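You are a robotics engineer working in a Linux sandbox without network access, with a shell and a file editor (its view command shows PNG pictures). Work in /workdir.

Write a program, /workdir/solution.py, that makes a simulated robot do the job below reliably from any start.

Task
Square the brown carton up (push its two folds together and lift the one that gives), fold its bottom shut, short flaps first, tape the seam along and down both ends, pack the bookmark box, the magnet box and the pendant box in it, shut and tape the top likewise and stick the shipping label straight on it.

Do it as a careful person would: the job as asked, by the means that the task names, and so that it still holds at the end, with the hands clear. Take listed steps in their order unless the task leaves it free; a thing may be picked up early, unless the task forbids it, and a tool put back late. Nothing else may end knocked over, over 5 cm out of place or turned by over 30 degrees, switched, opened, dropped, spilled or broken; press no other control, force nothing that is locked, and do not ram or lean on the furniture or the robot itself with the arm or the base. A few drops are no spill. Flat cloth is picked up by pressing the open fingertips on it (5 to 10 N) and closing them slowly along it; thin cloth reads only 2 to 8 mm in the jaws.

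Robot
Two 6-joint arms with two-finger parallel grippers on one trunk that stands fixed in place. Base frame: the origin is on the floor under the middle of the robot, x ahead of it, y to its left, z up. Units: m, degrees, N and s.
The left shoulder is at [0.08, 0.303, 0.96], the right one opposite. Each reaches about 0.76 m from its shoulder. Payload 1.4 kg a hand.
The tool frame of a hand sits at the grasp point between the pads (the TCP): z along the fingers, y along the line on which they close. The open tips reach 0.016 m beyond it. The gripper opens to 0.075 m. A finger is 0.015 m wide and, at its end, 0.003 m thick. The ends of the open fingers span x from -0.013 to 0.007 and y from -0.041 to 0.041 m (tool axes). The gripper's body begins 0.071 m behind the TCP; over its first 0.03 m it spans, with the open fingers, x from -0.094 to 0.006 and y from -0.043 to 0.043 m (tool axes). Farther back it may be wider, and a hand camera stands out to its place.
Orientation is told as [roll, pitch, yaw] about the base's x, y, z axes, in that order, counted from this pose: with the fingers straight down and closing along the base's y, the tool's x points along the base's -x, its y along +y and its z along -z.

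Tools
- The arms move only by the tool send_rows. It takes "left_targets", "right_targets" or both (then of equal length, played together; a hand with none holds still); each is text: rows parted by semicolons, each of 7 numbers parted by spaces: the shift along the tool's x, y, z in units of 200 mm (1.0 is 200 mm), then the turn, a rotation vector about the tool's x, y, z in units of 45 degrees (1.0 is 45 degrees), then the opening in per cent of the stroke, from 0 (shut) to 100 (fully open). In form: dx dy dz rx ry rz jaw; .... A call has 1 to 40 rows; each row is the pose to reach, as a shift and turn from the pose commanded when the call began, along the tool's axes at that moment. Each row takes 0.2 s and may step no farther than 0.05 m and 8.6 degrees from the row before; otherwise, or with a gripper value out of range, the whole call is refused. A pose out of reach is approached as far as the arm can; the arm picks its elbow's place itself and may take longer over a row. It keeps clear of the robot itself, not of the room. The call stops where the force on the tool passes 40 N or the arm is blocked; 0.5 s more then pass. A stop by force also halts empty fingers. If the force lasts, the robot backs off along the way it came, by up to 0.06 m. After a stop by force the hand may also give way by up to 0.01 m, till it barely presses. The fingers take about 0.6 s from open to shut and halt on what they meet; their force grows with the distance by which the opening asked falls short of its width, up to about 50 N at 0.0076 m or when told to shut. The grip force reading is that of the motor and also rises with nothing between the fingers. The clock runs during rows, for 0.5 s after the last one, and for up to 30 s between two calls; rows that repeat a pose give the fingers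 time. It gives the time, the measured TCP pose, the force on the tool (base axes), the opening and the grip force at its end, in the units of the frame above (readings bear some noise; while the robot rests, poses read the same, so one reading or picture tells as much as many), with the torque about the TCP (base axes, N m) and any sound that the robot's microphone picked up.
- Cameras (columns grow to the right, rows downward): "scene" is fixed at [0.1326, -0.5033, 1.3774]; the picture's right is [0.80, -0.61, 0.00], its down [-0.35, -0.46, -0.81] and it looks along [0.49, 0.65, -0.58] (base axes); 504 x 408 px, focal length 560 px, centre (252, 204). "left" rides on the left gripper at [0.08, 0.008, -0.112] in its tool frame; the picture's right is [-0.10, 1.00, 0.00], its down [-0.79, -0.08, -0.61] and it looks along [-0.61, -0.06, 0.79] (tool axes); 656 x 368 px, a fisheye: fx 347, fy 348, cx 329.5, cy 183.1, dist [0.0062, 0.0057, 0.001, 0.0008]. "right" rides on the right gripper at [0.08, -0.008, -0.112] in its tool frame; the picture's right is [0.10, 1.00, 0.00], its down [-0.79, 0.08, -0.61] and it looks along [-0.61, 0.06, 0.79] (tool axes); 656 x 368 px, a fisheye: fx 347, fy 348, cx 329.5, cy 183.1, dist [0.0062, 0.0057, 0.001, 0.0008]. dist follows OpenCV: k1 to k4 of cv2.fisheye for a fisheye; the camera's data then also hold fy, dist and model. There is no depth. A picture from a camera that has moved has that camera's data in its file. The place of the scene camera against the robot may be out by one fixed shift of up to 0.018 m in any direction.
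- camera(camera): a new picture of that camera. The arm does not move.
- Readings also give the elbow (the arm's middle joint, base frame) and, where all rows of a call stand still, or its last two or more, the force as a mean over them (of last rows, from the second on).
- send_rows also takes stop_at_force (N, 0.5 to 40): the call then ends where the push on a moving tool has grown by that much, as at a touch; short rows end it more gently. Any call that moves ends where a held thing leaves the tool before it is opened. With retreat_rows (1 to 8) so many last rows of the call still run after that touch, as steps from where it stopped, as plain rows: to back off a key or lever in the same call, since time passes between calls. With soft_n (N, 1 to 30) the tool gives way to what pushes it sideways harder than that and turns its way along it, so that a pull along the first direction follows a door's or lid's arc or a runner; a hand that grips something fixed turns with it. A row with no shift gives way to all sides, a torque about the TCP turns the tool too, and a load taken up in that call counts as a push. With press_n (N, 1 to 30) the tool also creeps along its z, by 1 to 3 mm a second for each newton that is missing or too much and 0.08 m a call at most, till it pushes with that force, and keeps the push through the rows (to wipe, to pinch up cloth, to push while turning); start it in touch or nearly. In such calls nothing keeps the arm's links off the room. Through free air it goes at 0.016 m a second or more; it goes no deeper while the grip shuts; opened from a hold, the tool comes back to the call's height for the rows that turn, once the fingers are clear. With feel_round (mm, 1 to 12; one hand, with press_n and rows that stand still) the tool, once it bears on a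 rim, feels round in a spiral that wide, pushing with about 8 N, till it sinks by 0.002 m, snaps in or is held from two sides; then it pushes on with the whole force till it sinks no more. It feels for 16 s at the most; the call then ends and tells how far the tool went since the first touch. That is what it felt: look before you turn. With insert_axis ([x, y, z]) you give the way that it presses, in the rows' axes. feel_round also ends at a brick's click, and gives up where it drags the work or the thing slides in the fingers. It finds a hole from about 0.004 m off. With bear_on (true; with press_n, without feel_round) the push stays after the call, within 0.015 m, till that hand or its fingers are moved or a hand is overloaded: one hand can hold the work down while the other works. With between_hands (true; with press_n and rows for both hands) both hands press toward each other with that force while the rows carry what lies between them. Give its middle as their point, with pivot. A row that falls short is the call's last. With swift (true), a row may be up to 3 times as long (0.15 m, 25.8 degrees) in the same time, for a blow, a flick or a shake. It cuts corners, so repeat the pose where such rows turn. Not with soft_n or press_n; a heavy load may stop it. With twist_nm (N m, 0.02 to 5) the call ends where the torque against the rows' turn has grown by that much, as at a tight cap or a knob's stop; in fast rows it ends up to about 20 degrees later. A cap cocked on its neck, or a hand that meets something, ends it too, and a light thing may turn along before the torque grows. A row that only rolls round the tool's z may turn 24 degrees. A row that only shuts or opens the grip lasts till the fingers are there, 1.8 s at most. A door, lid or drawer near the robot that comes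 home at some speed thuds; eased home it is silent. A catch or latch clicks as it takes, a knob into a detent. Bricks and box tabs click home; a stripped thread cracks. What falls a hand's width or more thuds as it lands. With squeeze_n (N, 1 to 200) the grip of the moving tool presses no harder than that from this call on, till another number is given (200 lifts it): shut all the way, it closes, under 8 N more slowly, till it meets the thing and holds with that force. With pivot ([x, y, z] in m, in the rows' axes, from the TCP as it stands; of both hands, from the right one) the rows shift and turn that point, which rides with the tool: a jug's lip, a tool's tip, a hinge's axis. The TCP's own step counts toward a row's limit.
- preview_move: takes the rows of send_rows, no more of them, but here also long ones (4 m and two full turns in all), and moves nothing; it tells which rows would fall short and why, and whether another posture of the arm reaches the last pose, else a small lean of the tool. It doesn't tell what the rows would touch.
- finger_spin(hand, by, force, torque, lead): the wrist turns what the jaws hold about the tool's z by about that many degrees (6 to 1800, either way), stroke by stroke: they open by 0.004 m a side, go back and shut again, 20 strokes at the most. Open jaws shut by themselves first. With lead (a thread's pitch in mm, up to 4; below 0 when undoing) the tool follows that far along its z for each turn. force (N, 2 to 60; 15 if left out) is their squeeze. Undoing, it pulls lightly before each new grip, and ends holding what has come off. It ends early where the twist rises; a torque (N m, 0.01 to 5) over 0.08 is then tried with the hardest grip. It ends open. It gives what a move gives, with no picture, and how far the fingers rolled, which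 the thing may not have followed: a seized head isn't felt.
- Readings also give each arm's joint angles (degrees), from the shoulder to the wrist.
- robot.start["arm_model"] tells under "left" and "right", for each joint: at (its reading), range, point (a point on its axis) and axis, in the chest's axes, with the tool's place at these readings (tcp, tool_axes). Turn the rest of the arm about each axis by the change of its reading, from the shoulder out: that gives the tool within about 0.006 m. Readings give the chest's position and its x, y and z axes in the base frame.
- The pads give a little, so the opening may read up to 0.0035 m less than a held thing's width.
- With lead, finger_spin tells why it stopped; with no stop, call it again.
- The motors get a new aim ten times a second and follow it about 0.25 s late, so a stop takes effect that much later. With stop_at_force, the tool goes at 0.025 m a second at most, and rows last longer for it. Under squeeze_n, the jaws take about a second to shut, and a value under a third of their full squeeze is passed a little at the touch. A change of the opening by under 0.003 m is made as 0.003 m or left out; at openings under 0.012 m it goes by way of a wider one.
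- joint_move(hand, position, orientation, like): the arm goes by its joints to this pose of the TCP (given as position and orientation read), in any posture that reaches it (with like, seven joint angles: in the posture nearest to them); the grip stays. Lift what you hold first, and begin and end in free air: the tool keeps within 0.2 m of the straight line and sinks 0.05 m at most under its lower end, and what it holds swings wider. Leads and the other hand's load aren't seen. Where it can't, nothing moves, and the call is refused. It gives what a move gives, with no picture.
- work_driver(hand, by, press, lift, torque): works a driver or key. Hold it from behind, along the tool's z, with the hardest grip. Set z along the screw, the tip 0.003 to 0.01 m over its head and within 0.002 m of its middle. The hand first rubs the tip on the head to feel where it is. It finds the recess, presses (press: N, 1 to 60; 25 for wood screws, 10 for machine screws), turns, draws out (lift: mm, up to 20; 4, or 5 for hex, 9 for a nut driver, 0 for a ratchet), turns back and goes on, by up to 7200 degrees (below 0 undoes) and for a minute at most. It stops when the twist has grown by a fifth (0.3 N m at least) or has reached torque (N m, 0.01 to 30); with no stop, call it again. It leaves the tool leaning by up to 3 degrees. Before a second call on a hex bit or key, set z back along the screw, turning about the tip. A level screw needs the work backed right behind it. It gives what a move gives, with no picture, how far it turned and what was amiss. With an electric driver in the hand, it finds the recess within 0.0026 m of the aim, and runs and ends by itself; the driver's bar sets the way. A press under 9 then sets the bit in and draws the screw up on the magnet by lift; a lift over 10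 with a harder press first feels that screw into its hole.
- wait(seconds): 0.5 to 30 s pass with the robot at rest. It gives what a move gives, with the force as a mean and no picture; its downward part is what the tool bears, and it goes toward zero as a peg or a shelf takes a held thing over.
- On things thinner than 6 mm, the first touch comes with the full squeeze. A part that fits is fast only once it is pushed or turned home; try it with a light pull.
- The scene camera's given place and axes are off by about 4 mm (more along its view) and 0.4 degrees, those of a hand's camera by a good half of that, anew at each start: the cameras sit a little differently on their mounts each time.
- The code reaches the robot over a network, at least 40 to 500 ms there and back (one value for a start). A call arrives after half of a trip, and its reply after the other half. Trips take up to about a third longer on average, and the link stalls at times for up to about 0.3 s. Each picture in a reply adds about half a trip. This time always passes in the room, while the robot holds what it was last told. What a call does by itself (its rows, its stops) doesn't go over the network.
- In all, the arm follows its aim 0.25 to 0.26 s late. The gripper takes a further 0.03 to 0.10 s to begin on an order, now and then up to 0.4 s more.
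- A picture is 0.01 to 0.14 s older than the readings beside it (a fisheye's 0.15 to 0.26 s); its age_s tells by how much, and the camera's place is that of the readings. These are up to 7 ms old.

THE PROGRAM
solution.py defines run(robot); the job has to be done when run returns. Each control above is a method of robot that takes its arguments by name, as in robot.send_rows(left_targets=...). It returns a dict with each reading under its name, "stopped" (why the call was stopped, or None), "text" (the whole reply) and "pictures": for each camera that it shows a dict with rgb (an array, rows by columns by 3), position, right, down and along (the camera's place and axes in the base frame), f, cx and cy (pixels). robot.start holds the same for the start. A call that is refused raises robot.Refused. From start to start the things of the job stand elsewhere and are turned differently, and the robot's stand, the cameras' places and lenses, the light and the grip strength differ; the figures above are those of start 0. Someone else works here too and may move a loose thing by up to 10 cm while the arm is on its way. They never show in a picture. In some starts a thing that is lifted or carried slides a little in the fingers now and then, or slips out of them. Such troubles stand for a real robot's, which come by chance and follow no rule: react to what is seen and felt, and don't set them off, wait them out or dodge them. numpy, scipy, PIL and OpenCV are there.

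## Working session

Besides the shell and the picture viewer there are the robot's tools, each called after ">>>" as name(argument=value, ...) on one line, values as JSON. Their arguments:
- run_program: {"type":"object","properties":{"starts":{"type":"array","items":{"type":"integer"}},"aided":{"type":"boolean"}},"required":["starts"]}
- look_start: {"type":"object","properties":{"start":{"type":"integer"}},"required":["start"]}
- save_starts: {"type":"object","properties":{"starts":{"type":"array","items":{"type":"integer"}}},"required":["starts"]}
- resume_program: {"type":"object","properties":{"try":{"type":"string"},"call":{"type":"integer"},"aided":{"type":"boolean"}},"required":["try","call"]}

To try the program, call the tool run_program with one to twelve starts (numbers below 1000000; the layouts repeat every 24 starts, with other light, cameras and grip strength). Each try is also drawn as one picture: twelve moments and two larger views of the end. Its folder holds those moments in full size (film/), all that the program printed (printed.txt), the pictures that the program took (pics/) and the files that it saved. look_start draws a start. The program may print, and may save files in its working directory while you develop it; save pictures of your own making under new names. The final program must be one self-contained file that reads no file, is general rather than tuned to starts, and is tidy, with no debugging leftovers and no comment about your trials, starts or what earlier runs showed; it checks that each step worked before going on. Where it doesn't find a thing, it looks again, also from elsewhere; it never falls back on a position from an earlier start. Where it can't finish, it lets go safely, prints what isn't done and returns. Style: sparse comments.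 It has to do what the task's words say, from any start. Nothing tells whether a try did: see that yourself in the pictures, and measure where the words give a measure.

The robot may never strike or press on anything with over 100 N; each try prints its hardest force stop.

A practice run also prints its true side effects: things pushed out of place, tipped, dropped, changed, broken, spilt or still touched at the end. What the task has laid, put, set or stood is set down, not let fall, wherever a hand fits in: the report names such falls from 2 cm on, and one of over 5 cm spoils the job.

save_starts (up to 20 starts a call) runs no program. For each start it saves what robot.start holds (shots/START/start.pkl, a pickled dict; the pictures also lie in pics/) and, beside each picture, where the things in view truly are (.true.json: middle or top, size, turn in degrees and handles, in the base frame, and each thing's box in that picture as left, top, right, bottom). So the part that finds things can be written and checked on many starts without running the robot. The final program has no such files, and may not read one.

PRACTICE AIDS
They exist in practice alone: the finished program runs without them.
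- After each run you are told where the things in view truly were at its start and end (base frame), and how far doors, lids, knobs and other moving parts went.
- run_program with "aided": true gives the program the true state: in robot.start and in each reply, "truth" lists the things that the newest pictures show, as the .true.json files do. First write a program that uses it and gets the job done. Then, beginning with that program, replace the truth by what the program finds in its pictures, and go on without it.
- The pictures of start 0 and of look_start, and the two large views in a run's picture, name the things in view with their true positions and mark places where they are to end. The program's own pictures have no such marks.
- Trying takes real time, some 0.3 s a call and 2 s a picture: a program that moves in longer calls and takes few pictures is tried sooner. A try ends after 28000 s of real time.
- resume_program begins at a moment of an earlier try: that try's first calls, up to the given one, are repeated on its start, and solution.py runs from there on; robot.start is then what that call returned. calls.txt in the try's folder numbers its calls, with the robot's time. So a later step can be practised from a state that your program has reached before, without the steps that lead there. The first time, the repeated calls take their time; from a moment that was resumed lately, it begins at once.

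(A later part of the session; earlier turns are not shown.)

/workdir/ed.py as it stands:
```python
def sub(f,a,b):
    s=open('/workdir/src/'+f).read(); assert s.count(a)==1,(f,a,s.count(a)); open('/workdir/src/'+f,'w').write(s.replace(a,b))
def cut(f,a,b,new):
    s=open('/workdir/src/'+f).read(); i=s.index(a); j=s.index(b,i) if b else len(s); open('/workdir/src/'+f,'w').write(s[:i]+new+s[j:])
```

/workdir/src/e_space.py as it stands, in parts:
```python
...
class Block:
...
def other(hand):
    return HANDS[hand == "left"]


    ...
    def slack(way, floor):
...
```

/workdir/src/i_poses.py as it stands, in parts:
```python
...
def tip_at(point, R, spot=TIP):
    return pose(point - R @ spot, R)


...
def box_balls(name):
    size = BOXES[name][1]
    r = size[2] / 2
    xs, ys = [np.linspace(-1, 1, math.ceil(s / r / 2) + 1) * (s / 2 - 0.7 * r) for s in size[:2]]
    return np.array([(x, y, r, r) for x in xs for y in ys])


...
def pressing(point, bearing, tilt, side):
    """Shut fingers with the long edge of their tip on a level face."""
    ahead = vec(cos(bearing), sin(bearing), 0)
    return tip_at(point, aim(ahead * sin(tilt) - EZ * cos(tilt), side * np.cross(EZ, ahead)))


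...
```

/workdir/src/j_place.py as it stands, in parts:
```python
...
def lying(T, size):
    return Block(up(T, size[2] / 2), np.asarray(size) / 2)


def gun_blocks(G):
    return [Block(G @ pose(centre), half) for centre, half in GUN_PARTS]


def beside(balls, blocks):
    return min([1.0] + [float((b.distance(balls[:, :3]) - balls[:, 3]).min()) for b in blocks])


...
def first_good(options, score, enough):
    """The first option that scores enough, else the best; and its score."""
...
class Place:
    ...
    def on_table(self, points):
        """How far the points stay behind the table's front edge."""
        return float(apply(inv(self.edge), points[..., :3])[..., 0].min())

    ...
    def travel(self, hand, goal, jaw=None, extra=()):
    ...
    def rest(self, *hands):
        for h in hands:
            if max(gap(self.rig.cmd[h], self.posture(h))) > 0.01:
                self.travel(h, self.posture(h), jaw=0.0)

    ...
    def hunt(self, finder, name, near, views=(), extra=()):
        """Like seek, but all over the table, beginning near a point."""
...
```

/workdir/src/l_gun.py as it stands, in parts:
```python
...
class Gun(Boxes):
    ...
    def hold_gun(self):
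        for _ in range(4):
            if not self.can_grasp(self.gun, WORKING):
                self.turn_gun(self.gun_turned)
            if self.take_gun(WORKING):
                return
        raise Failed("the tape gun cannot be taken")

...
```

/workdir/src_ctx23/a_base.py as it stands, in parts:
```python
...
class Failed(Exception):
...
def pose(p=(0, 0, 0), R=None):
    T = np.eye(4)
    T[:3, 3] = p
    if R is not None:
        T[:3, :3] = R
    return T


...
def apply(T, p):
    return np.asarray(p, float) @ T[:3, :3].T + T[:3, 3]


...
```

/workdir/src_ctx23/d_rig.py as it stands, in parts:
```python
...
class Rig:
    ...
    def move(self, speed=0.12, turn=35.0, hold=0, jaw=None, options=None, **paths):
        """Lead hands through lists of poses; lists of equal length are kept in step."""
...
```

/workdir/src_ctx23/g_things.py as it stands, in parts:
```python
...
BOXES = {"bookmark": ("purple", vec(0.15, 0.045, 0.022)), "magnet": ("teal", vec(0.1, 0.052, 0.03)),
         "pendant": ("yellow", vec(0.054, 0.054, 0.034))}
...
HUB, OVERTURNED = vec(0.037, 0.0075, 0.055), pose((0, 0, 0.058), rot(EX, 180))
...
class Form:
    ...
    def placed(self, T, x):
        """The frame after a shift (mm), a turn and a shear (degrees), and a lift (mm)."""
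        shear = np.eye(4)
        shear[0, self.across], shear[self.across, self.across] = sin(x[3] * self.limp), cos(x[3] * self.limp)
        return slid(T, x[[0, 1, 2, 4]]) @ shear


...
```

```bash
cd /workdir && cat src/k_boxes.py
```

```text
# ---------------------------------------------------------------- moving the boxes

GENTLY = {"stop_at_force": 14}
PACKING_LEANS = (-7, 0, -14)
ALL_LEANS = (0, 12, -12, 24, -24, 36, 44, 50)


def box_jaw(name):
    return min(STROKE, BOXES[name][1][1] + 0.024)


def turns(name):
    return range(0, 360, 90 if name == "pendant" else 180)


def grasps(name, leans=ALL_LEANS):
    """Grasps (turn, lean, offset) of a box, the plainest first."""
    offsets = (0.0, -0.03, 0.03) if name == "bookmark" else (0.0,)
    return [(turn + twist, lean, offset) for twist in (0, -7, 7) for offset in offsets for lean in leans for turn in turns(name)]


class Boxes(Place):
    def ease(self, name, T, blocks, hand, grasp):
        H = T @ box_grasp(name, *grasp)
        value = self.slack(hand, [H, up(H, 0.05)], blocks, box_jaw(name))
        return value if value < 0 else min(value, room(hand, self.rig.corrected(hand, H, -1)) * 0.002)

    def graspable(self, name, T, blocks, need=0.011, leans=ALL_LEANS):
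        return any(self.ease(name, T, blocks, h, grasp) > need for grasp in grasps(name, leans) for h in HANDS)

    def packable(self, name, T, blocks, need=0.011):
        """The right hand's grasp with which a box at T can go into the carton, or None."""
        options = [(turn, lean, PACKING_OFFSET) for lean in PACKING_LEANS for turn in turns(name)]
        grasp, value = first_good(options, lambda grasp: self.ease(name, T, blocks, "right", grasp), 0.011)
        return grasp if value > need else None

    def spot_test(self, name, keep_out, suits):
        """Whether a box may be left at a place: free, suitable, and in no other box's way."""
        blocks, balls = self.blocks(name), box_balls(name)
        others = [(rival, T, self.blocks(name, rival)) for rival, T in self.boxes.items() if rival != name]
        others = [entry for entry in others if self.graspable(*entry)]

        def test(S):
            there, here = placed(S, balls), [lying(S, BOXES[name][1])]
            return (self.on_table(S[:3, 3]) > 0.04 and beside(there, blocks) > 0.02 and beside(there, keep_out) > 0.008
                    and suits(S) and all(self.graspable(rival, T, rest + here) for rival, T, rest in others))

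        return test

    def carry(self, name, keep_out, suits):
        """Lift a box to the nearest place that suits; tells whether there is one."""
        T, blocks, test = self.boxes[name], self.blocks(name), self.spot_test(name, keep_out, suits)
        ways = {}
        for need in (0.009, 0.004):
            for hand, grasp in itertools.product(HANDS, grasps(name)):
                if (hand, grasp[1]) not in ways and self.ease(name, T, blocks, hand, grasp) > need:
                    ways[hand, grasp[1]] = grasp
        spots = [self.spot(x, y, yaw) for x in np.arange(0.26, 0.62 - 0.2 * sin(self.facing), 0.025) for y in np.arange(-0.6, self.wall, 0.025)
                 for yaw in range(0, turns(name)[1], 15)]
        for S in filter(test, sorted(spots, key=lambda S: norm(S[:3, 3] - T[:3, 3]))) if ways else ():
            for ((hand, _), grasp), turn in itertools.product(ways.items(), turns(name)):
                across = self.form is not None and hand == "left" and S[1, 3] < self.station[1, 3]
                if not across and self.ease(name, S, blocks, hand, (turn, *grasp[1:])) > 0.008:
                    self.rest(other(hand))
                    if self.pick(name, hand, grasp):
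                        self.set_down(hand, name, S, S @ box_grasp(name, turn, *grasp[1:]))
                    return True
        return False

    def drag_plan(self, T, top, balls, blocks, test):
        """A hand, its pose on a thing's top, and a place close by that passes the test and that it can drag the thing to."""
        def ease(S, hand, press):
            return self.slack(hand, [S @ press, up(S @ press, 0.04)], blocks)

        ways = [(h, pressing(top, bearing, tilt, side)) for h in HANDS for tilt in (40, 55)
                for bearing in range(0, 360, 20) for side in (1, -1)]
        ways = [way for way in ways if ease(T, *way) > 0.004]
        steps = np.arange(-0.14, 0.141, 0.02)
        moves = sorted(itertools.product(steps, steps, (0, -15, 15, -30, 30)), key=lambda m: math.hypot(m[0], m[1], m[2] * 0.002))
        close = min(0.008, beside(placed(T, balls), blocks) - 0.002)
        for x, y, turn in [m for m in moves if math.hypot(m[0], m[1]) > 0.03] if ways else ():
            S = shifted(turned(T, apply(T, top), EZ, turn), (x, y, 0))
            if all(beside(placed(blend(T, S, s), balls), blocks) > close for s in (0.25, 0.5, 0.75, 1)) and test(S):
                way, value = first_good(ways, lambda way: min(ease(blend(T, S, s), *way) for s in (0, 0.5, 1)), 0.012)
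                if value > 0.004:
                    return (*way, S)
        return None

    def drag(self, T, S, presses, force):
        """Slide a thing from T to S under the fingertips, whose poses on it are given for one hand or both."""
        def way(hand):
            A, M, B = [blend(T, S, s) @ presses[hand] for s in (0, 0.5, 1)]
            pull = (B[:3, 3] - A[:3, 3]) / max(gap(A, B)[0], 0.02) * force / 2
            keys = ((A, 0), (A, pull), (M, pull), (B, pull), (B, 0))
            return [A] + [pushing(hand, H, (along - EZ * force, apply(H, TIP))) for H, along in keys]

        self.rest(*[h for h in HANDS if h not in presses])
        for h, press in presses.items():
            self.travel(h, up(T @ press, 0.04), jaw=0.0)
        self.rig.move(speed=0.04, turn=15, hold=1, **{h: way(h) for h in presses})
        st(self.rig, "drag")  # DEBUG
        self.rig.move(speed=0.06, **{h: [up(S @ press, z) for z in (0, 0.04)] for h, press in presses.items()})

    def nudge_box(self, name, keep_out, suits):
        """Drag a box that no grasp can take; tells whether there is a place for it."""
        T, top = self.boxes[name], EZ * BOXES[name][1][2]
        plan = self.drag_plan(T, top, box_balls(name), self.blocks(name), self.spot_test(name, keep_out, suits))
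        if plan and self.locate(name, plan[0], T @ plan[1]):
            self.drag(self.boxes[name], plan[2], {plan[0]: plan[1]}, 6)
            self.boxes[name] = plan[2]
            self.locate(name, plan[0], plan[2] @ plan[1])
        return plan is not None

    def locate(self, name, hand, H):
        """Look at a box again; tells whether it still lies about where it was."""
        old, size = self.boxes[name], BOXES[name][1]
        new = self.inspect(lambda views, near=None: find_box(views, name, near), old[:3, 3], name + " box", hand, H,
                           old[:3, 3] + EZ * size[2], box_jaw(name))
        turn = wrap(heading(new[:3, 0]) - heading(old[:3, 0]), turns(name)[1])
        self.boxes[name] = flat_pose(*new[:2, 3], heading(old[:3, 0]) + turn)
        return norm(new[:3, 3] - old[:3, 3]) < 0.015 and abs(turn) < 9

    def sidestep(self, name, hand, H):
        """How far the box lies to the side of a leaning grasp, as the hand sees it in that posture."""
        B, (colour, size) = self.boxes[name], BOXES[name]
        T = tip_at(apply(B, EZ * size[2] / 2), H[:3, :3], (-0.02, 0, 0.085))
        if self.slack(hand, [T], self.blocks(), box_jaw(name), self.partner(hand)) < 0.006:
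            return 0.0
        self.travel(hand, T, jaw=box_jaw(name))
        view = self.snapshot(hand)
        cover = coverage(view, box_field(view, colour, B), 2)
        value, step = highest((cover(apply(B, size * CORNERS) + H[:3, 1] * s), s) for s in np.arange(-0.02, 0.021, 0.002))
        print("      sidestep", value, step)  # DEBUG
        return step * (value > 50)

    def pick(self, name, hand, grasp):
        rig = self.rig
        if not self.locate(name, hand, self.boxes[name] @ box_grasp(name, *grasp)):
            return False
        H = self.boxes[name] @ box_grasp(name, *grasp)
        if self.ease(name, self.boxes[name], self.blocks(name), hand, grasp) < 0.002:
            return False
        if grasp[1] > 20:
            H = H @ pose(EY * self.sidestep(name, hand, H))
        self.travel(hand, up(H, 0.05), jaw=box_jaw(name))
        stop = rig.move(speed=0.05, hold=1, options=GENTLY, **{hand: H})
        st(rig, f"pick {name} {grasp}", [hand])  # DEBUG
        if not stop and rig.at[hand][2, 3] < H[2, 3] + 0.008:
            if abs(rig.grip(hand, 10) - BOXES[name][1][1]) < 0.006:
                self.load[hand] = placed(inv(box_grasp(name, *grasp)), box_balls(name))
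                self.carried = (hand, name, self.boxes.pop(name), H)
                rig.move(speed=0.06, hold=1, **{hand: up(H, 0.04)})
                return True
        rig.release(hand, box_jaw(name))
        rig.move(**{hand: up(H, 0.06)})
        return False

    def set_down(self, hand, name, place, H):
        rig = self.rig
        self.travel(hand, up(H, 0.04))
        rig.move(speed=0.05, hold=1, options=GENTLY, **{hand: H})
        rig.release(hand, box_jaw(name))
        self.load[hand], self.carried, self.boxes[name] = None, None, place
        rig.move(**{hand: up(H, 0.06)})

    def clear_table(self, keep_out):
        """Move the boxes that lie in the way, or that the carton would hide, to where they can be fetched later."""
        standing = Block(up(self.station, OPEN.height / 2), OPEN.half + 0.008)

        def improve(name):
            T, now, later = self.boxes[name], self.blocks(name), self.blocks(name, "carton") + [standing]
            if beside(placed(T, box_balls(name)), keep_out) > 0 and self.graspable(name, T, later, 0.008):
                return False
            return (self.carry(name, keep_out, lambda S: S[1, 3] < self.station[1, 3] and self.packable(name, S, later))
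                    or self.carry(name, keep_out + [self.staging()], lambda S: self.graspable(name, S, later))
                    or self.carry(name, keep_out, lambda S: self.graspable(name, S, later))
                    or self.nudge_box(name, keep_out, lambda S: self.graspable(name, S, later))
                    or not self.graspable(name, T, now, 0.004) and self.nudge_box(name, [], lambda S: self.graspable(name, S, now)))

        for _ in range(10):
            if not any(map(improve, list(self.boxes))):
                break

    def staging(self):
        """Where the left hand passes boxes to the right one."""
        return Block(self.station @ pose((-0.2, -0.06, 0)), (0.1, 0.11, 0.05))

    def make_way(self, name):
        """Move a box that lies beside the named one or where that is to be passed on."""
        zones = [self.staging(), lying(self.boxes[name], BOXES[name][1] + 0.08)]
        for rival, T in list(self.boxes.items()):
            if rival != name and beside(placed(T, box_balls(rival)), zones) < 0:
                blocks = self.blocks(rival, name)
                if any(self.carry(rival, some, lambda S: self.graspable(rival, S, blocks)) for some in (zones, zones[:1])
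                       if beside(placed(T, box_balls(rival)), some) < 0):
                    return True
        return False

    def fetch(self, name):
        """Get a box into the right hand, by way of the table if need be; returns the grasp."""
        views = []
        for _ in range(12):
            T, blocks = self.boxes[name], self.blocks(name)
            grasp = self.packable(name, T, blocks, 0.004)

            def handy(S):
                return self.graspable(name, S, blocks, leans=ALL_LEANS[:3])

            if grasp:
                self.rest("left")
                if self.pick(name, "right", grasp):
                    return grasp
            elif not (self.carry(name, [], lambda S: self.packable(name, S, blocks)) or self.make_way(name)
                      or not handy(T) and (self.carry(name, [], handy) or self.nudge_box(name, [], handy))
                      or not self.graspable(name, T, blocks) and self.nudge_box(name, [], lambda S: self.graspable(name, S, blocks))):
                if len(views) > 1:
                    break
                hand = HANDS[int(T[1, 3] < self.station[1, 3])]
                self.rest(other(hand))
                views += self.view_from(hand, T[:3, 3], avoid=views)
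                self.boxes[name] = self.hunt(lambda views: find_box(views, name, T[:3, 3], 0.2), name + " box", T[:3, 3], views)
        raise Failed(f"the {name} box cannot be taken")

    def lies_inside(self, name):
        middle, views = apply(self.carton, (0, 0, 0.05)), []
        for _ in range(2):
            views += self.view_from("right", middle, (0.3, 0.36), (72, 90), avoid=views, show=apply(self.carton, INSIDE))
            if views and box_area(views[-1], name, self.carton) > 0.17:
                return True
        return False

    def pack(self, name):
        rig = self.rig
        for _ in range(3):
            if name not in self.boxes:
                break
            self.rest("left")
            self.measure("right")
            lean = self.fetch(name)[1]
            way = packing_way(self.carton, name, lean)
            self.travel("right", way[0])
            try:
                stop = rig.move(right=way[1:], speed=0.05, turn=20, hold=1, options=GENTLY)
            except Slipped:
                stop = None
            st(rig, "seat", ["right"]); rig.look("right")  # DEBUG
            out = [T for T in way[::-1] if T[2, 3] > rig.at["right"][2, 3] + 0.005] or way[:1]
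            if stop and rig.at["right"][2, 3] > way[-1][2, 3] + 0.012:
                rig.move(right=out, speed=0.06, turn=20)
                self.set_down(*self.carried)
            else:
                rig.release("right", BOXES[name][1][1] + 0.007)
                self.load["right"], self.carried = None, None
                rig.move(right=out, speed=0.06, turn=20)
        if name in self.boxes or not self.lies_inside(name):
            raise Failed(f"the {name} box does not go in")
```

```bash
cd /workdir && grep -n "def recover" -A48 src/*.py | cut -d- -f3- | head -120; grep -n "def find_box" -B32 -A40 src/g_things.py | cut -d- -f2-
```

```text
src/m_job.py:577:    def recover(self):
        """Find the thing that has slipped from the fingers."""
        if self.carried:
            hand, name = self.carried[:2]
            self.lost = hand, name, self.rig.at[hand][:3, 3] * (1, 1, 0) + EZ * TABLE
            self.load[hand], self.carried = None, None
        hand, name, below = self.lost
        self.back_off()
        self.rest(other(hand))
        if name == "gun":
            self.gun = self.hunt(find_gun, "tape gun", below)
        elif not (self.form is OPEN and self.lies_inside(name)):
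            self.boxes[name] = self.hunt(lambda views: find_box(views, name), name + " box", below)
        self.lost = None

    def regroup(self):
        self.let_go()
        if self.form is not None:
            self.measure(*HANDS)

    def attempt(self, step):
        """Do a step; after a slip or a failure, sort things out and take it up again."""
        remedy, slips = None, []
        while True:
            try:
                if remedy:
                    remedy()
                return step()
            except Failed as reason:
                print("  SLIPPED" if isinstance(reason, Slipped) else "  Failed", reason, self.carried and self.carried[1], self.rig.at["right"][:3, 3])  # DEBUG
                slips.append(isinstance(reason, Slipped) and self.carried is not None)
                remedy = self.recover if slips[-1] or self.lost else self.regroup
                if len(slips) > 6 or slips.count(False) > 2 or self.station is None:
                    raise

    def let_go(self):
        self.back_off()
        if self.carried and self.carried[1] == "gun":
            self.put_gun(self.carried[2])
        elif self.carried:
            self.set_down(*self.carried)
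        self.rest("right", "left")

    def steps(self):
        yield "finding the things", self.survey
        yield "making room", self.make_room
        yield "squaring the carton up", self.square
        yield "standing it bottom up", self.stand_up
        yield "shutting its bottom", lambda: self.shut(UPTURNED)
    return sorted(views, key=merit, reverse=True)[:count]


def pixels(view, T, length):
    return int(np.clip(view.f[0] * length / norm(view.T[:3, 3] - T[:3, 3]), 3, 31))


def spot_flat(views, near=None, spread=0.0):
    middle = (FOLD_A + FOLD_B) / 2
    yaws = np.arange(-177, -15, 3) if near is None else around(near, 12, 2)
    T, score = search(views, "brown", TABLE + 0.01, lambda x, y: rectangle(x, y, (FOLD_B - middle, FLAP_END), 0.03),
                      0.26, yaws, None if near is None else apply(near, (middle, 0, 0)), spread)
    return T @ pose((-middle, 0, 0)) if score > 0.25 else None


def find_flat(views):
    T = spot_flat(views)
    if T is not None:
        T, share = refine(views, [v.field("warm") for v in views], FLAT_RIMS, T)
        return T if share > 0.45 else None


def box_field(view, colour, T):
    """A box's pixels: those of about its colour, and its print, which is brighter than the table round it."""
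    ring = view.project(apply(T, [(r * cos(a), r * sin(a), 0) for r in (0.07, 0.1) for a in range(0, 360, 10)]))
    grey = (sample(view.saturation, ring) < 0.15) & (sample(view.hidden, ring, 1.0) < 0.01)
    table = np.median(sample(view.light, ring)[grey] if grey.any() else view.light)
    vivid = (np.abs(wrap(view.hue - HUES[colour][0])) < 40) * (view.saturation / HUES[colour][2] - 0.25) / 0.6
    close = cv2.distanceTransform((vivid < 0.4).astype(np.uint8), cv2.DIST_L2, 3) < 2 * pixels(view, T, 0.009)
    return filled(np.clip(np.maximum(vivid, close * (view.light - table - 0.15) / 0.3), 0, 1), pixels(view, T, 0.01))


71:def find_box(views, name, near=None, spread=0.14):
    colour, size = BOXES[name]
    T, score = search(views, colour, TABLE + size[2] * 0.8, lambda x, y: rectangle(x, y, size / 2), size[0] / 2 + 0.04,
                      np.arange(0, 90 if size[0] == size[1] else 180, 6), near, spread, 7, 0.1)
    if score < 0.18:
        return None
    views = sharpest(views, T[:3, 3])
    top = size * np.array([(x, y, 1) for x in np.linspace(-0.45, 0.45, 12) for y in np.linspace(-0.45, 0.45, 12)])
    starts = [vec(0, 0, yaw) for yaw in ((0, -30, 30) if size[0] == size[1] else (0,))]
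    for some in (views, views[:1])[:len(views)]:
        fields = [box_field(v, colour, T) for v in some]
        covers = [coverage(v, f, 2) for v, f in zip(some, fields)]
        x = highest(climb(lambda x: sum(c(apply(slid(T, x), size * CORNERS)) for c in covers), x, np.diag([3, 3, 2])) for x in starts)[1]
        found, share = refine(some, fields, cuboid(size * (-0.5, -0.5, 0), size * (0.5, 0.5, 1), 0.004), slid(T, x), (6, 4, 3))
        hued = sample(some[0].field(colour, 5), some[0].project(apply(found, top))).mean()
        print(f"      box {name} {len(some)} {score:.2f} {x} {share:.2f} {hued:.2f}")  # DEBUG
        if share > 0.45 and hued > 0.05:
            return found
    return None


INSIDE = np.array([(x, y, 0.035) for x in np.linspace(-0.1, 0.1, 21) for y in np.linspace(-0.065, 0.065, 14)])


def box_area(view, name, C):
    """How much of a box's colour shows inside the carton, as a share of the box's top."""
    colour, size = BOXES[name]
    area = sample(view.field(colour, 9), view.project(apply(C, INSIDE))).sum() * 1e-4
    print(f"      inside {name} {area / (size[0] * size[1]):.2f}")  # DEBUG
    return area / (size[0] * size[1])


def disc(x, y, radius, *levels):
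    return np.array([(x + radius * cos(a), y + radius * sin(a), z) for a in range(0, 360, 20) for z in levels])


HUB, OVERTURNED = vec(0.037, 0.0075, 0.055), pose((0, 0, 0.058), rot(EX, 180))
GUN_EDGES = np.vstack([circle(HUB, 0.038), cuboid((-0.152, -0.0285, 0.013), (-0.03, -0.0075, 0.045))])
GUN_EDGES = GUN_EDGES[GUN_EDGES[:, 0] != -0.03]
GUN_RED = (circle(HUB, 0.026)[:, :3], chain((-0.145, -0.018, 0.045), (-0.035, -0.018, 0.045), 45))
GUN_PLATE = np.array([(-0.037, 0.022, 0), (0.066, 0.024, 0), (0.146, -0.046, 0), (0.139, -0.054, 0), (-0.037, -0.033, 0)])
```

```bash
cd /workdir && sed -n 150,200p src/l_gun.py; grep -n "BOXES = " -A5 src/*.py; grep -n "def box_grasp" -A14 src/*.py | cut -d- -f3-; grep -n "def pressing" -A10 src/*.py | cut -d- -f3-; grep -n "def box_balls" -A8 src/*.py | cut -d- -f3-; grep -n "def packing_way" -A22 src/*.py | cut -d- -f3-
```

```text
        shift = apply(self.edge, np.maximum(apply(inv(self.edge), hub), (0.18, -0.47, 0))) - hub
        holds = [tip_at(hub, aim(-EZ, side * np.cross(EZ, G[:3, 2])) @ rot(EY, tilt)) for tilt in (0, 25, -25, 45, -45) for side in (1, -1)]
        T, value = first_good(holds, lambda T: self.slack("right", [up(T, 0.07), T, shifted(T, shift)], blocks, STROKE), 0.015)
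        if norm(shift) < 0.06 or value < 0 or beside(placed(shifted(G, shift), GUN_BALLS), blocks) < 0:
            return False
        self.travel("right", up(T, 0.07), jaw=STROKE)
        if not rig.move(right=T, speed=0.04, hold=1, options=GENTLY) and rig.grip("right", 12) > 0.04:
            self.gun, self.carried = None, ("right", "gun", G, inv(G) @ T)
            rig.move(right=shifted(T, shift), speed=0.04)
            self.gun, self.carried = shifted(G, shift), None
        rig.release("right", STROKE)
        rig.move(right=up(rig.cmd["right"], 0.07), speed=0.05)
        return True

    def tip_gun(self):
        """Lay the gun that stands on its edge onto its plate, or onto its hub if only that side is free."""
        G, blocks = self.gun, self.blocks("gun")

        def way(side, hand, bearing, tilt, face):
            point, push = apply(G, (*HUB[:2], 0.029 + 0.024 * side)) + EZ * 0.04, -side * G[:3, 2]
            R = pressing(point, bearing, tilt, face)[:3, :3]
            keys = ((-0.03, 0.05), (-0.03, -0.02), (-0.014, -0.02), (0.035, 0.015), (0.08, 0.015), (0.08, 0.05))
            return [tip_at(point + push * s + EZ * z, R) for s, z in keys]

        def score(option):
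            fallen = placed(G, GUN_BALLS) * (1, 1, 0, 1) + (*(-0.07 * option[0] * G[:2, 2]), TABLE + 0.029, 0)
            poses = way(*option)
            return min(beside(fallen, blocks) + 0.01, self.on_table(fallen[6:]), self.slack(option[1], poses, blocks),
                       self.slack(option[1], poses[:2], gun_blocks(G)))

        option, value = first_good(list(itertools.product((1, -1), ("right", "left"), range(0, 360, 30), (10, 35, 55), (1, -1))), score, 0.01)
        print("   tipping", option, value)  # DEBUG
        if value < -0.02:
            raise Failed("the tape gun stands out of reach")
        hand, poses = option[1], way(*option)
        self.rest(other(hand))
        self.travel(hand, poses[0], jaw=0.0)
        self.rig.move(speed=0.04, **{hand: poses[1:]})
        self.gun = self.hunt(find_gun, "tape gun", apply(poses[-2], TIP) - EZ * 0.06)

    def hold_gun(self):
        for _ in range(4):
            if not self.can_grasp(self.gun, WORKING):
                self.turn_gun(self.gun_turned)
            if self.take_gun(WORKING):
                return
        raise Failed("the tape gun cannot be taken")

    def steadying_for(self, C, deck):
        """The gun's leans at the top and foot of the left tail, and two poses for the left hand: one waiting, one holding."""
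        sweeps, blocks = {}, self.blocks("carton")
src/g_things.py:3:BOXES = {"bookmark": ("purple", vec(0.15, 0.045, 0.022)), "magnet": ("teal", vec(0.1, 0.052, 0.03)),
src/g_things.py-4-         "pendant": ("yellow", vec(0.054, 0.054, 0.034))}
src/g_things.py-5-CORNERS = np.array(list(itertools.product((-0.5, 0, 0.5), (-0.5, 0.5), (0, 1))))
src/g_things.py-6-LABEL_HALF, FEEDER_TOP = vec(0.057, 0.038), 0.075
src/g_things.py-7-HALF_L, HALF_W = 0.1135, 0.0785
src/g_things.py-8-FOLD_A, FOLD_B, FLAP_END = -0.11, 0.26, 0.126
src/i_poses.py:180:def box_grasp(name, turn, lean, offset=0.0):
    """The hand in a box's frame; it leans toward its camera's side and grips that much off the middle."""
    tips = 0.008 if name == "bookmark" else 0.012
    height = tips + 0.016 * cos(lean) + max(0.008 * sin(lean), -0.013 * sin(lean))
    return flat_pose(0, 0, turn, 0) @ pose((offset, 0, height), aim(-EZ * cos(lean) - EX * sin(lean), EX))


def pressing(point, bearing, tilt, side):
    """Shut fingers with the long edge of their tip on a level face."""
    ahead = vec(cos(bearing), sin(bearing), 0)
    return tip_at(point, aim(ahead * sin(tilt) - EZ * cos(tilt), side * np.cross(EZ, ahead)))


PACKING_OFFSET = 0.012
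# Across the carton, the level set on, and the hand's tilt toward the robot, which lifts the wrist over the far flap.
src/i_poses.py:187:def pressing(point, bearing, tilt, side):
    """Shut fingers with the long edge of their tip on a level face."""
    ahead = vec(cos(bearing), sin(bearing), 0)
    return tip_at(point, aim(ahead * sin(tilt) - EZ * cos(tilt), side * np.cross(EZ, ahead)))


PACKING_OFFSET = 0.012
# Across the carton, the level set on, and the hand's tilt toward the robot, which lifts the wrist over the far flap.
SEATS = {"bookmark": (0.041, FLOOR, 18), "magnet": (-0.023, FLOOR, 0), "pendant": (-0.016, FLOOR + 0.032, 0)}


src/i_poses.py:173:def box_balls(name):
    size = BOXES[name][1]
    r = size[2] / 2
    xs, ys = [np.linspace(-1, 1, math.ceil(s / r / 2) + 1) * (s / 2 - 0.7 * r) for s in size[:2]]
    return np.array([(x, y, r, r) for x in xs for y in ys])


def box_grasp(name, turn, lean, offset=0.0):
    """The hand in a box's frame; it leans toward its camera's side and grips that much off the middle."""
src/i_poses.py:198:def packing_way(C, name, lean):
    """Poses of the right hand from above the flaps down to the box's seat; the heel goes in before the camera."""
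    across, floor, tilt = SEATS[name]
    held = box_grasp(name, 0, lean, PACKING_OFFSET)
    reach = BOXES[name][1] / 2
    height = floor + held[2, 3] * cos(tilt) + 0.6 * reach[1] * sin(tilt) + 0.4 * reach[0] * abs(sin(lean + 7))
    height = max(height, 0.047 - 0.1 * sin(tilt))
    keys = ((0.03, 0.005, 0.235, 18), (0.03, 0.003, 0.17, 8), (0.03, 0, 0.115, tilt / 2), (0.014, across * 0.8, 0.09, tilt),
            (0.014, across, max(0.072, height + 0.008), tilt), (0.016, across, height, tilt))
    return [C @ pose((a, b, z), rot(EX, t) @ box_grasp(name, 0, -7)[:3, :3]) for a, b, z, t in keys]


LABEL_PLACE, LABEL_JAW = vec(0, -0.029, SHUT.height), 0.036


def label_axes(side, twist, pitch, roll=0.0):
    """The hand with its camera on either side; it twists within the pads' plane, so that the label only bends across."""
    return aim(EX * cos(pitch) - EZ * sin(pitch), side * EY) @ rot(EY, twist) @ rot(EZ, roll)


def peeling(label, side, twist, pitch, roll):
    """The hand's poses: before the label's free end, on it, and on the way out and up."""
    keys = ((0.047, 0.012), (0.03, 0), (0, 0), (0.032, 0.005), (0.06, 0.052), (0.06, 0.124))
```

```bash
cd /workdir && cat dev.py; grep -n "def hunt" -A26 src/j_place.py | cut -d- -f2-; grep -n "def blocks" -A22 src/j_place.py | cut -d- -f2-; grep -n "def lying" -A3 src/*.py | cut -d- -f3-; grep -n "def on_table" -A6 src/*.py | cut -d- -f3-; sed -n 368,380p runs/119_start1089/calls.txt | cut -c1-150; grep -n "SLIPPED" -B8 -A6 runs/119_start1089/printed.txt | cut -c1-220 | head -40
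```

```text
# development loader: everything in src/ in one namespace, plus logging against the truth
import glob, pickle, json, os, sys, time, atexit, traceback
os.environ['OMP_NUM_THREADS']=os.environ['OPENBLAS_NUM_THREADS']='1'
for _f in sorted(glob.glob('/workdir/src/*.py')):
    exec(compile(open(_f).read(), _f, 'exec'))
cv2.setNumThreads(1)
np.set_printoptions(precision=3, suppress=True, linewidth=170)
KNOWN={}
def to_rpy(R): return Rotation.from_matrix(R @ DOWN).as_euler("xyz", degrees=True)
FORMS=[None,TUBE,TALL,UPTURNED,OPEN,SHUT,AJAR[UPTURNED],AJAR[SHUT],LYING,GAPING[UPTURNED],GAPING[SHUT]]
def truth(reply):
    t = reply.get('truth') or []
    if isinstance(t, dict): t = t['things']
    d = {x['name'].replace('brown carton ', ''): x for x in t}
    KNOWN.update(d); return d
def start_truth(n):
    T = {}
    for s in (n % 24, n % 24 + 24):
        for c in ('scene', 'left', 'right'):
            f = f'/workdir/shots/{s}/pics/000_{c}.true.json'
            if os.path.exists(f):
                for t in json.load(open(f))['things']: T[t['name'].replace('brown carton ', '')] = t
    return T
def angles(d=None):
    d=KNOWN if d is None else d
    return ' '.join(f"{''.join(w[0] if w!='back' else 'k' for w in k.split()[:-1])}{'W' if k.endswith('wall') else ''}={v['now']:.0f}" for k, v in sorted(d.items()) if k=='left wall' or 'flap' in k and abs(v['now'])>2)
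def kframe(d=None):
    d=KNOWN if d is None else d
    l,r=vec(*d['left wall']['centre']),vec(*d['right wall']['centre'])
    u=unit(r-l); v=-unit(d['left wall']['axis']); v=unit(v-u*(u@v))
    return pose((l+r)/2,np.c_[u,v,np.cross(u,v)])
def err(T,t,per=360,dy=0):
    if T is None: return 'NONE'
    if t is None: return '(%.0f %.0f %.0f)'%(T[0,3]*1000,T[1,3]*1000,heading(T[:3,0]))
    return '%.0f %.0f %.1f'%(*(T[:2,3]-t['centre'][:2])*1000,wrap(heading(T[:3,0])-t['yaw']-dy,per))
def keep(v,name):
    pickle.dump(v.__dict__,open(name+'.pkl','wb')); cv2.imwrite(name+'.png',v.rgb[...,::-1])
def load(f):
    v=View.__new__(View); v.__dict__=pickle.load(open(f,'rb')); return v
def ortho(v,T,xr,yr,res=0.0005,grid=0.02):
    xs=np.arange(xr[0],xr[1],res);ys=np.arange(yr[1],yr[0],-res)
    P=np.stack([*np.meshgrid(xs,ys),np.zeros((len(ys),len(xs)))],-1)
    uv=v.project(apply(T,P)).astype(np.float32)
    return cv2.remap(v.rgb[...,::-1],uv[...,0],uv[...,1],cv2.INTER_CUBIC).copy()
T_BEGIN=time.time(); CAP=float(open('/workdir/cap.txt').read())
class Counted:
    # counts calls, keeps the truth and the replies' texts
    def __init__(self,robot,n0=0):
        self._r=robot; self.n=n0; self.start=robot.start; self.Refused=robot.Refused; self.txt=open('texts.txt','w'); truth(robot.start)
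    def __getattr__(self,name):
        def call(**kw):
            self.n+=1
            if time.time()-T_BEGIN>CAP*60: raise RuntimeError('dev time cap')
            r=getattr(self._r,name)(**kw); truth(r)
            odd={k:v for k,v in r.items() if not k.startswith(('left_','right_','chest')) and 'joints allow' not in k and k not in('t','stopped','text','pictures','truth','arm_model','stops so far') and v!='rip'}
            if r.get('stopped'): odd['stopped']=r['stopped']
            if name!='camera': self.txt.write(f'#{self.n} {name} '+r['text']+'\n'); self.txt.flush()
            if odd and name!='camera': print(f'   !#{self.n}',str(odd)[:200])
            return r
        return call
def st(rig, tag='', hands=HANDS):
    s = f"[#{rig.robot.n} {rig.last['t']:.0f}s] {tag}"
    for h in hands:
        s += f" | {h[0]} p={rig.at[h][:3,3]} e={((rig.at[h][:3, 3] - rig.cmd[h][:3, 3]) * 1000).round(0)} F={rig.force(h)} o={rig.opening(h)*1000:.1f}"
    print(s)
def save(job,tag):
    r=job.rig.robot; job.rig.robot=None; job.rig.__dict__.pop('seen',None)
    pickle.dump((r.n,{k:(FORMS.index(v) if k=='form' else v) for k,v in job.__dict__.items() if k!='rig'},job.rig.__dict__,dict(KNOWN)),open(f'state_{tag}.pkl','wb')); job.rig.robot=r
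    print(f'== {tag} done at call {r.n}, {job.rig.last["t"]:.0f} s')
def begin(robot,cls,resume=None):
    sys.stdout=open('log.txt','w',buffering=1)
    if not resume: return cls(Counted(robot))
    n,a,b,known=pickle.load(open(f'/workdir/runs/{resume[0]}/state_{resume[1]}.pkl','rb'))
    job=cls.__new__(cls); job.folded=job.uneven=0.0; job.__dict__.update(a); job.rig=Rig.__new__(Rig); job.rig.__dict__.update(b); job.rig.robot=Counted(robot,n); KNOWN.update(known)
    if isinstance(job.form,int): job.form=FORMS[job.form]
    return job
def report(job):
    s='   '
    K=KNOWN
    if job.carton is not None and job.form is None: s+='flat '+err(job.carton,K.get('brown carton'))
    elif job.carton is not None:
        try:
            T=kframe(); d=apply(inv(job.carton),T[:3,3])*1000
            s+='carton true-in-frame %s yaw %.1f z-axis %s'%(d.round(0),wrap(heading(T[:3,0])-heading(job.carton[:3,0]),180),T[:3,2].round(2))
        except Exception as e: s+=repr(e)
    s+=' '+angles()+' | '+' '.join(k[0]+' '+err(T,K.get(k+' box'),90)+' |' for k,T in job.boxes.items())+' gun '+err(job.gun,K.get('red tape gun'))
    print(s)
def devrun(robot,resume=None,upto=99,before=None):
    job=begin(robot,Job,resume); job.report=None; del job.report
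    first=0 if not resume else int(resume[1])+1
    try:
        if before: before(job)
        for i,(name,step) in enumerate(job.steps()):
            if first<=i<=upto:
                t=time.process_time(); print('--',i,name,time.strftime('%H:%M:%S'))
                job.attempt(step); job.rig.look('scene'); report(job); print('   cpu %.0f'%(time.process_time()-t)); save(job,str(i))
    except Exception:
        print('\n'.join(l for l in traceback.format_exc().splitlines() if l.startswith('  File') or not l.startswith(' '))[-700:]); st(job.rig,'END')
    return job
def picview(png,cast=None):
    d=json.load(open(png[:-4]+'.json')); d['rgb']=cv2.imread(png)[...,::-1]
    return View(d,cast)
def runviews(run,rig):
    # (name, view) for every picture of a run, posed as the rig would
    import re
    R=sorted(glob.glob('/workdir/runs/'+run+'*'))[-1]; reads=[]
    for blk in re.split(r'(?m)^#',open(R+'/texts.txt').read())[1:]:
        g=lambda k:eval(re.search(k+r': (.*)',blk)[1])
        reads.append({h:(pose(g(h+'_position'),from_rpy(g(h+'_orientation'))),g(h+'_opening')) for h in HANDS})
    for f in sorted(glob.glob(R+'/pics/*.png'),key=lambda f:int(os.path.basename(f).split('_')[0])):
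        cam=f[:-4].split('_')[-1]
        if cam=='scene': continue
        d=json.load(open(f[:-4]+'.json')); d['rgb']=cv2.imread(f)[...,::-1]
        r=min(reads,key=lambda r:norm(apply(r[cam][0],(0.08,-0.008*MIRROR[cam],-0.112))-d['position']))
        for h in HANDS: rig.read[h]=r[h][0]; rig.at[h]=rig.corrected(h,r[h][0]); rig.last[h+'_opening']=r[h][1]
        yield os.path.basename(f)[:-4],rig.look(cam,d)
def loadjob(run,tag):
    n,a,b,known=pickle.load(open(sorted(glob.glob('/workdir/runs/'+run+'*'))[-1]+f'/state_{tag}.pkl','rb'))
    job=Job.__new__(Job); job.__dict__.update(a); job.rig=Rig.__new__(Rig); job.rig.__dict__.update(b); KNOWN.update(known)
    if isinstance(job.form,int): job.form=FORMS[job.form]
    return job
def overlay(v,P,name):
    im=v.rgb[...,::-1].copy(); im[v.hidden>0.5]//=2
    for u in v.project(P): cv2.circle(im,(int(round(u[0]*16)),int(round(u[1]*16))),12,(0,255,0),-1,shift=4)
    cv2.imwrite(name,im)
def surveyed(run,start):
    # calibrate offline on the survey pictures of a run
    class R: pass
    r=R(); r.start=pickle.load(open(f'/workdir/shots/{start%24}/start.pkl','rb')); rig=Rig(r)
    named=list(runviews(f'{run}_start{start}',rig))[:26]; views=[v for _,v in named]
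    T,ok=adjust(rig,views[:22],spot_flat(views[:3]))
    for v in views: rig.repose(v)
    return rig,named,T
def true_roller(job):
    job.rig.look('scene'); g=KNOWN['red tape gun']; c,h=vec(*g['centre']),vec(*g['handles'][0])
    K=kframe(); mid=K[:3,3]; C=job.carton
    G=job.rig.at['right']@inv(WORKING); mine=math.degrees(math.acos(G[2,2]))
    lat=(c-mid)@C[:3,1]+0.14*sin(g['tilt']-90)
    return 'true lat %.0f (mine %.0f) tilt %d (mine %.1f) handle lat %.0f (mine %.0f) low %.0f'%(lat*1000,job.roller()[1]*1000,g['tilt'],mine,(h-mid)@C[:3,1]*1000,apply(inv(C)@G,(-0.086,-0.018,0.029))[1]*1000,(g['foot_top_z'][0]-TABLE)*1000)
_tr=true_roller
def true_roller(job):
    try: return _tr(job)
    except KeyError: return 'no truth'
def contacts(rig):
    s=''
    for h in HANDS:
        w=KNOWN[h+' wall']; c=vec(*w['centre']); e2=unit(vec(*w['pivot'])-c)*(1 if h=='left' else -1)
        v=unit(vec(*KNOWN[h+' top flap']['centre'])-KNOWN[h+' bottom flap']['centre']) if 0 else -unit(w['axis']); n=np.cross(v,e2)
        s+=' | '+h[0]+' '+' '.join(str(((apply(rig.at[h],(x,0.003*np.sign(rig.at[h][:3,1]@n)*-MIRROR[h],0.016))-c)@np.c_[n,v,e2]*1000).round(0)) for x in (0.007,-0.013))
    return s
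def true_gun(job):
    try:
        KNOWN.pop('red tape gun',None); job.rig.look('right'); g=KNOWN['red tape gun']; c,h=vec(*g['centre']),vec(*g['handles'][0]); C=job.carton
        G=job.rig.at['right']@inv(WORKING); d=(c-h)@C[:3,:3]; m=(G[:3,:3]@vec(0.086,0.018,0))@C[:3,:3]
        f=lambda d:'lean %.0f yaw %.0f'%(math.degrees(math.atan2(d[0],-d[2]))-11.8,math.degrees(math.asin(d[1]/norm(d))))
        return 'gun true %s tilt %d; mine %s tilt %.0f; centre off %s'%(f(d),g['tilt'],f(m),math.degrees(math.acos(G[2,2])),((c-apply(G,(0,0,0.029)))@C[:3,:3]*1000).round())
    except Exception as e: return 'no truth '+repr(e)
169:    def hunt(self, finder, name, near, views=(), extra=()):
        """Like seek, but all over the table, beginning near a point."""
        views = list(views)
        spots = [apply(self.edge, (x, y, 0)) for x in (0.1, 0.3) for y in (-0.58, -0.38, -0.14, 0.14, 0.36)]
        spots = [near] + sorted(spots, key=lambda spot: norm(spot - near))
        found = finder(views) if views else None
        while found is None and spots:
            spot = spots.pop(0)
            hand = HANDS[int(spot[1] < 0)]
            self.rest(other(hand))
            new = self.view_from(hand, spot, (0.28, 0.42), (42, 90), extra=extra, show=disc(*spot[:2], 0.08, TABLE))
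            views += new
            found = finder(new) if new else None
            found = finder(views) if found is None and len(views) > 1 else found
        if found is None:
            raise Failed(f"the {name} is not to be seen")
        return found

    def inspect(self, finder, old, name, hand, grasp, target, jaw, show=None):
        """Find a thing anew from close by, if possible with the hand already turned for its grasp."""
        T, views = tip_at(target, grasp[:3, :3], (-0.03, 0, 0.105)), []
        if unit(apply(T, CAMERA) - target)[2] > 0.65 and self.slack(hand, [T], self.blocks(), jaw, self.partner(hand)) > 0.012:
            self.travel(hand, T, jaw=jaw)
            views = [self.snapshot(hand)]
        try:
            return self.seek(lambda views: finder(views, old), name, hand, target, views, near=up(grasp, 0.08), show=show)
        except Failed:
67:    def blocks(self, *skip):
        out = BODY + [Block(self.spot(0.4, self.wall + 0.5), (1.0, 0.5, 1.0)),
                      Block(self.edge @ pose((self.back, 0, 0), rot(EY, 20)) @ pose((0.2, 0, 0.1)), (0.2, 0.32, 0.25))]
        out += [lying(T, BOXES[name][1]) for name, T in self.boxes.items() if name not in skip]
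        if self.gun is not None and "gun" not in skip:
            out += gun_blocks(self.gun)
        if self.label is not None and "label" not in skip:
            out += [lying(self.label @ pose((0.026, 0, 0)), (0.12, 0.118, FEEDER_TOP)), Block(up(self.label, FEEDER_TOP), (*LABEL_HALF, 0))]
        if self.carton is not None and "carton" not in skip:
            out.append(Block(self.carton @ pose(self.bulk[0]), self.bulk[1]))
        return out

    def on_table(self, points):
        """How far the points stay behind the table's front edge."""
        return float(apply(inv(self.edge), points[..., :3])[..., 0].min())

    def slack(self, hand, poses, blocks, jaw=0.0, partner=None):
        """The least clearance (m) over some poses; a degree of room in the joints counts as 2 mm."""
        least = room(hand, *poses) * 0.002
        for T in poses if least > 0 else ():
            balls = arm_balls(hand, T, jaw)
            least = min(least, clearance(balls, blocks), beside(placed(T, tip_balls(jaw)), blocks),
                        1.0 if partner is None else apart(balls, partner))
src/j_place.py:10:def lying(T, size):
    return Block(up(T, size[2] / 2), np.asarray(size) / 2)


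src/j_place.py:79:    def on_table(self, points):
        """How far the points stay behind the table's front edge."""
        return float(apply(inv(self.edge), points[..., :3])[..., 0].min())

    def slack(self, hand, poses, blocks, jaw=0.0, partner=None):
        """The least clearance (m) over some poses; a degree of room in the joints counts as 2 mm."""
        least = room(hand, *poses) * 0.002
368 679.4 s send_rows
369 682.4 s send_rows
370 686.2 s send_rows
371 688.0 s send_rows
372 693.4 s send_rows
373 697.7 s send_rows
374 699.3 s send_rows
375 700.3 s send_rows
376 704.1 s send_rows
377 705.4 s wait
378 705.6 s camera
379 707.8 s send_rows
380 709.0 s wait
```

```bash
cd /workdir && cp -r src src_ctx24 && python3 - <<'E'
from ed import *
sub('g_things.py','''def find_box(views, name, near=None, spread=0.14):
    colour, size = BOXES[name]
    T, score''','''def fit_box(views, colour, size, near=None, spread=0.14):
    """The share of a box's edges that show, and its pose or None."""
    T, score''')
sub('g_things.py','''    if score < 0.18:
        return None
    views = sharpest''','''    if score < 0.18:
        return 0.0, None
    views = sharpest''')
sub('g_things.py','''box {name} {len(some)}''','''box {colour} {size} {len(some)}''')
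sub('g_things.py','''        if share > 0.45 and hued > 0.05:
            return found
    return None
''','''        if share > 0.45 and hued > 0.05:
            return share, found
    return 0.0, None


def find_box(views, name, near=None, spread=0.14):
    return fit_box(views, *BOXES[name], near, spread)[1]


def on_side(name):
    return BOXES[name][1][[0, 2, 1]]


def find_fallen(views, name):
    """The pose of a box that has fallen, and whether it stands on its side."""
    flat, standing = fit_box(views, *BOXES[name]), fit_box(views, BOXES[name][0], on_side(name))
    if standing[0] > flat[0] + 0.1:
        return standing[1], True
    return (flat[1], False) if flat[0] else None
''')
cut('l_gun.py','''        def way(side, hand, bearing, tilt, face):
            point, push''','''    def hold_gun(self):''','''        def landing(side):
            fallen = placed(G, GUN_BALLS) * (1, 1, 0, 1) + (*(-0.07 * side * G[:2, 2]), TABLE + 0.029, 0)
            return min(beside(fallen, blocks) + 0.01, self.on_table(fallen[6:]))

        keys = ((-0.054, 0.09), (-0.054, 0.02), (-0.038, 0.02), (0.011, 0.055), (0.056, 0.055), (0.056, 0.09))
        there = self.topple("gun", apply(G, (*HUB[:2], 0.029)), G[:3, 2], keys, gun_blocks(G), landing)
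        self.gun = self.hunt(find_gun, "tape gun", there)

''')
sub('k_boxes.py','''    def locate(self, name, hand, H):''','''    def topple(self, name, middle, normal, keys, standing, landing):
        """Push over a thing that stands on its edge, by way of keys (ahead, up) from its middle; returns about where it lies."""
        blocks = self.blocks(name)

        def way(side, hand, bearing, tilt, face):
            R = pressing(middle, bearing, tilt, face)[:3, :3]
            return [tip_at(middle - side * normal * s + EZ * z, R) for s, z in keys]

        def score(option):
            poses = way(*option)
            return min(landing(option[0]), self.slack(option[1], poses, blocks), self.slack(option[1], poses[:2], standing))

        option, value = first_good(list(itertools.product((1, -1), ("right", "left"), range(0, 360, 30), (10, 35, 55), (1, -1))), score, 0.01)
        print("   tipping", option, value)  # DEBUG
        if value < -0.02:
            raise Failed(f"the {name} stands on its edge out of reach")
        hand, poses = option[1], way(*option)
        self.rest(other(hand))
        self.travel(hand, poses[0], jaw=0.0)
        self.rig.move(speed=0.04, **{hand: poses[1:]})
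        return vec(*apply(poses[-2], TIP)[:2], TABLE + 0.03)

    def refind_box(self, name, near):
        """Find a box that has fallen, and lay it flat if it stands on its side."""
        size, blocks = on_side(name), self.blocks(name)
        reach, height = size[1] / 2 + 0.025, size[2] - 0.008
        keys = ((-reach, height + 0.05), (-reach, height), (reach, height), (reach, height + 0.05))
        for _ in range(3):
            T, standing = self.hunt(lambda views: find_fallen(views, name), name + " box", near)
            self.boxes[name] = T
            if not standing:
                return

            def landing(side):
                fallen = placed(T @ pose(-side * EY * 0.045), box_balls(name))
                return min(beside(fallen, blocks), self.on_table(fallen))

            near = self.topple(name, T[:3, 3], T[:3, 1], keys, [lying(T, size)], landing)
        raise Failed(f"the {name} box stays on its side")

    def locate(self, name, hand, H):''')
sub('m_job.py','''            self.boxes[name] = self.hunt(lambda views: find_box(views, name), name + " box", below)''','''            self.refind_box(name, below)''')
E
sed -n 162,182p src/l_gun.py; grep -n "SLIPPED" -B8 -A6 runs/119_start1089/log.txt | cut -c1-220 | head -30; ls runs/119_start1089/pics | sed -n '/^37/,$p' | head -30 | tr '\n' ' '; cat runs/119_start1089/texts.txt | grep -n "^#37[2-6]" | cut -c1-200
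```

```text
        return True

    def tip_gun(self):
        """Lay the gun that stands on its edge onto its plate, or onto its hub if only that side is free."""
        G, blocks = self.gun, self.blocks("gun")

        def landing(side):
            fallen = placed(G, GUN_BALLS) * (1, 1, 0, 1) + (*(-0.07 * side * G[:2, 2]), TABLE + 0.029, 0)
            return min(beside(fallen, blocks) + 0.01, self.on_table(fallen[6:]))

        keys = ((-0.054, 0.09), (-0.054, 0.02), (-0.038, 0.02), (0.011, 0.055), (0.056, 0.055), (0.056, 0.09))
        there = self.topple("gun", apply(G, (*HUB[:2], 0.029)), G[:3, 2], keys, gun_blocks(G), landing)
        self.gun = self.hunt(find_gun, "tape gun", there)

    def hold_gun(self):
        for _ in range(4):
            if not self.can_grasp(self.gun, WORKING):
                self.turn_gun(self.gun_turned)
            if self.take_gun(WORKING):
                return
        raise Failed("the tape gun cannot be taken")
186-   carton true-in-frame [-8.  9. 52.] yaw 1.1 z-axis [-1.   -0.07  0.  ] kb=90 fb=90 lb=92 lW=87 rb=90 | b -8 -8 -0.6 | m -9 -7 -1.2 | p -7 -1 1.0 | gun -30 -9 -2.0
187-   cpu 5
188-== 6 done at call 360, 663 s
189--- 7 packing the bookmark box 12:20:54
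190-      fit right [-0.8 -1.  -0.1  0.  -1.7] 0.77
191-      box bookmark 1 0.70 [-1.5  1.5 -1. ] 1.00 0.67
192-[#369 682s] pick bookmark (173, 50, 0.0) | r p=[0.519 0.158 0.763] e=[ 0. -0. -1.] F=[ 4.   3.3 -0.8] o=69.1
193-   !#373 {'heard': 'thud', 'stopped in row 16 (right hand)': 'the held thing left the tool; the commanded pose is now the measured one', 'stopped': 'stopped in row 16 (right hand): the held thing left the tool
194:  SLIPPED the right hand has lost its load bookmark [ 0.538 -0.354  0.988]
195-      inside bookmark 0.00
196-      inside bookmark 0.00
197-      box bookmark 1 0.82 [0. 6. 0.] 0.41 0.67
198-      box bookmark 1 0.56 [-3.  -1.5 -1. ] 0.21 0.58
199-      box bookmark 2 0.69 [ 0.  6. -1.] 0.23 0.67
200-      box bookmark 1 0.69 [0. 6. 0.] 0.41 0.67
370_scene.json 370_scene.png 375_right.json 375_right.png 378_left.json 378_left.png 385_left.json 385_left.png 389_right.json 389_right.png 390_scene.json 390_scene.png 394_right.json 394_right.png 397_right.json 397_right.png 409_right.json 409_right.png 412_right.json 412_right.png 415_right.json 415_right.png 418_right.json 418_right.png 421_right.json 421_right.png 424_right.json 424_right.png 427_right.json 427_right.png 5369:#372 send_rows t: 693.4
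5389:#373 send_rows t: 697.7
5411:#374 send_rows t: 699.3
5432:#375 send_rows t: 700.3
5452:#376 send_rows t: 704.1
```

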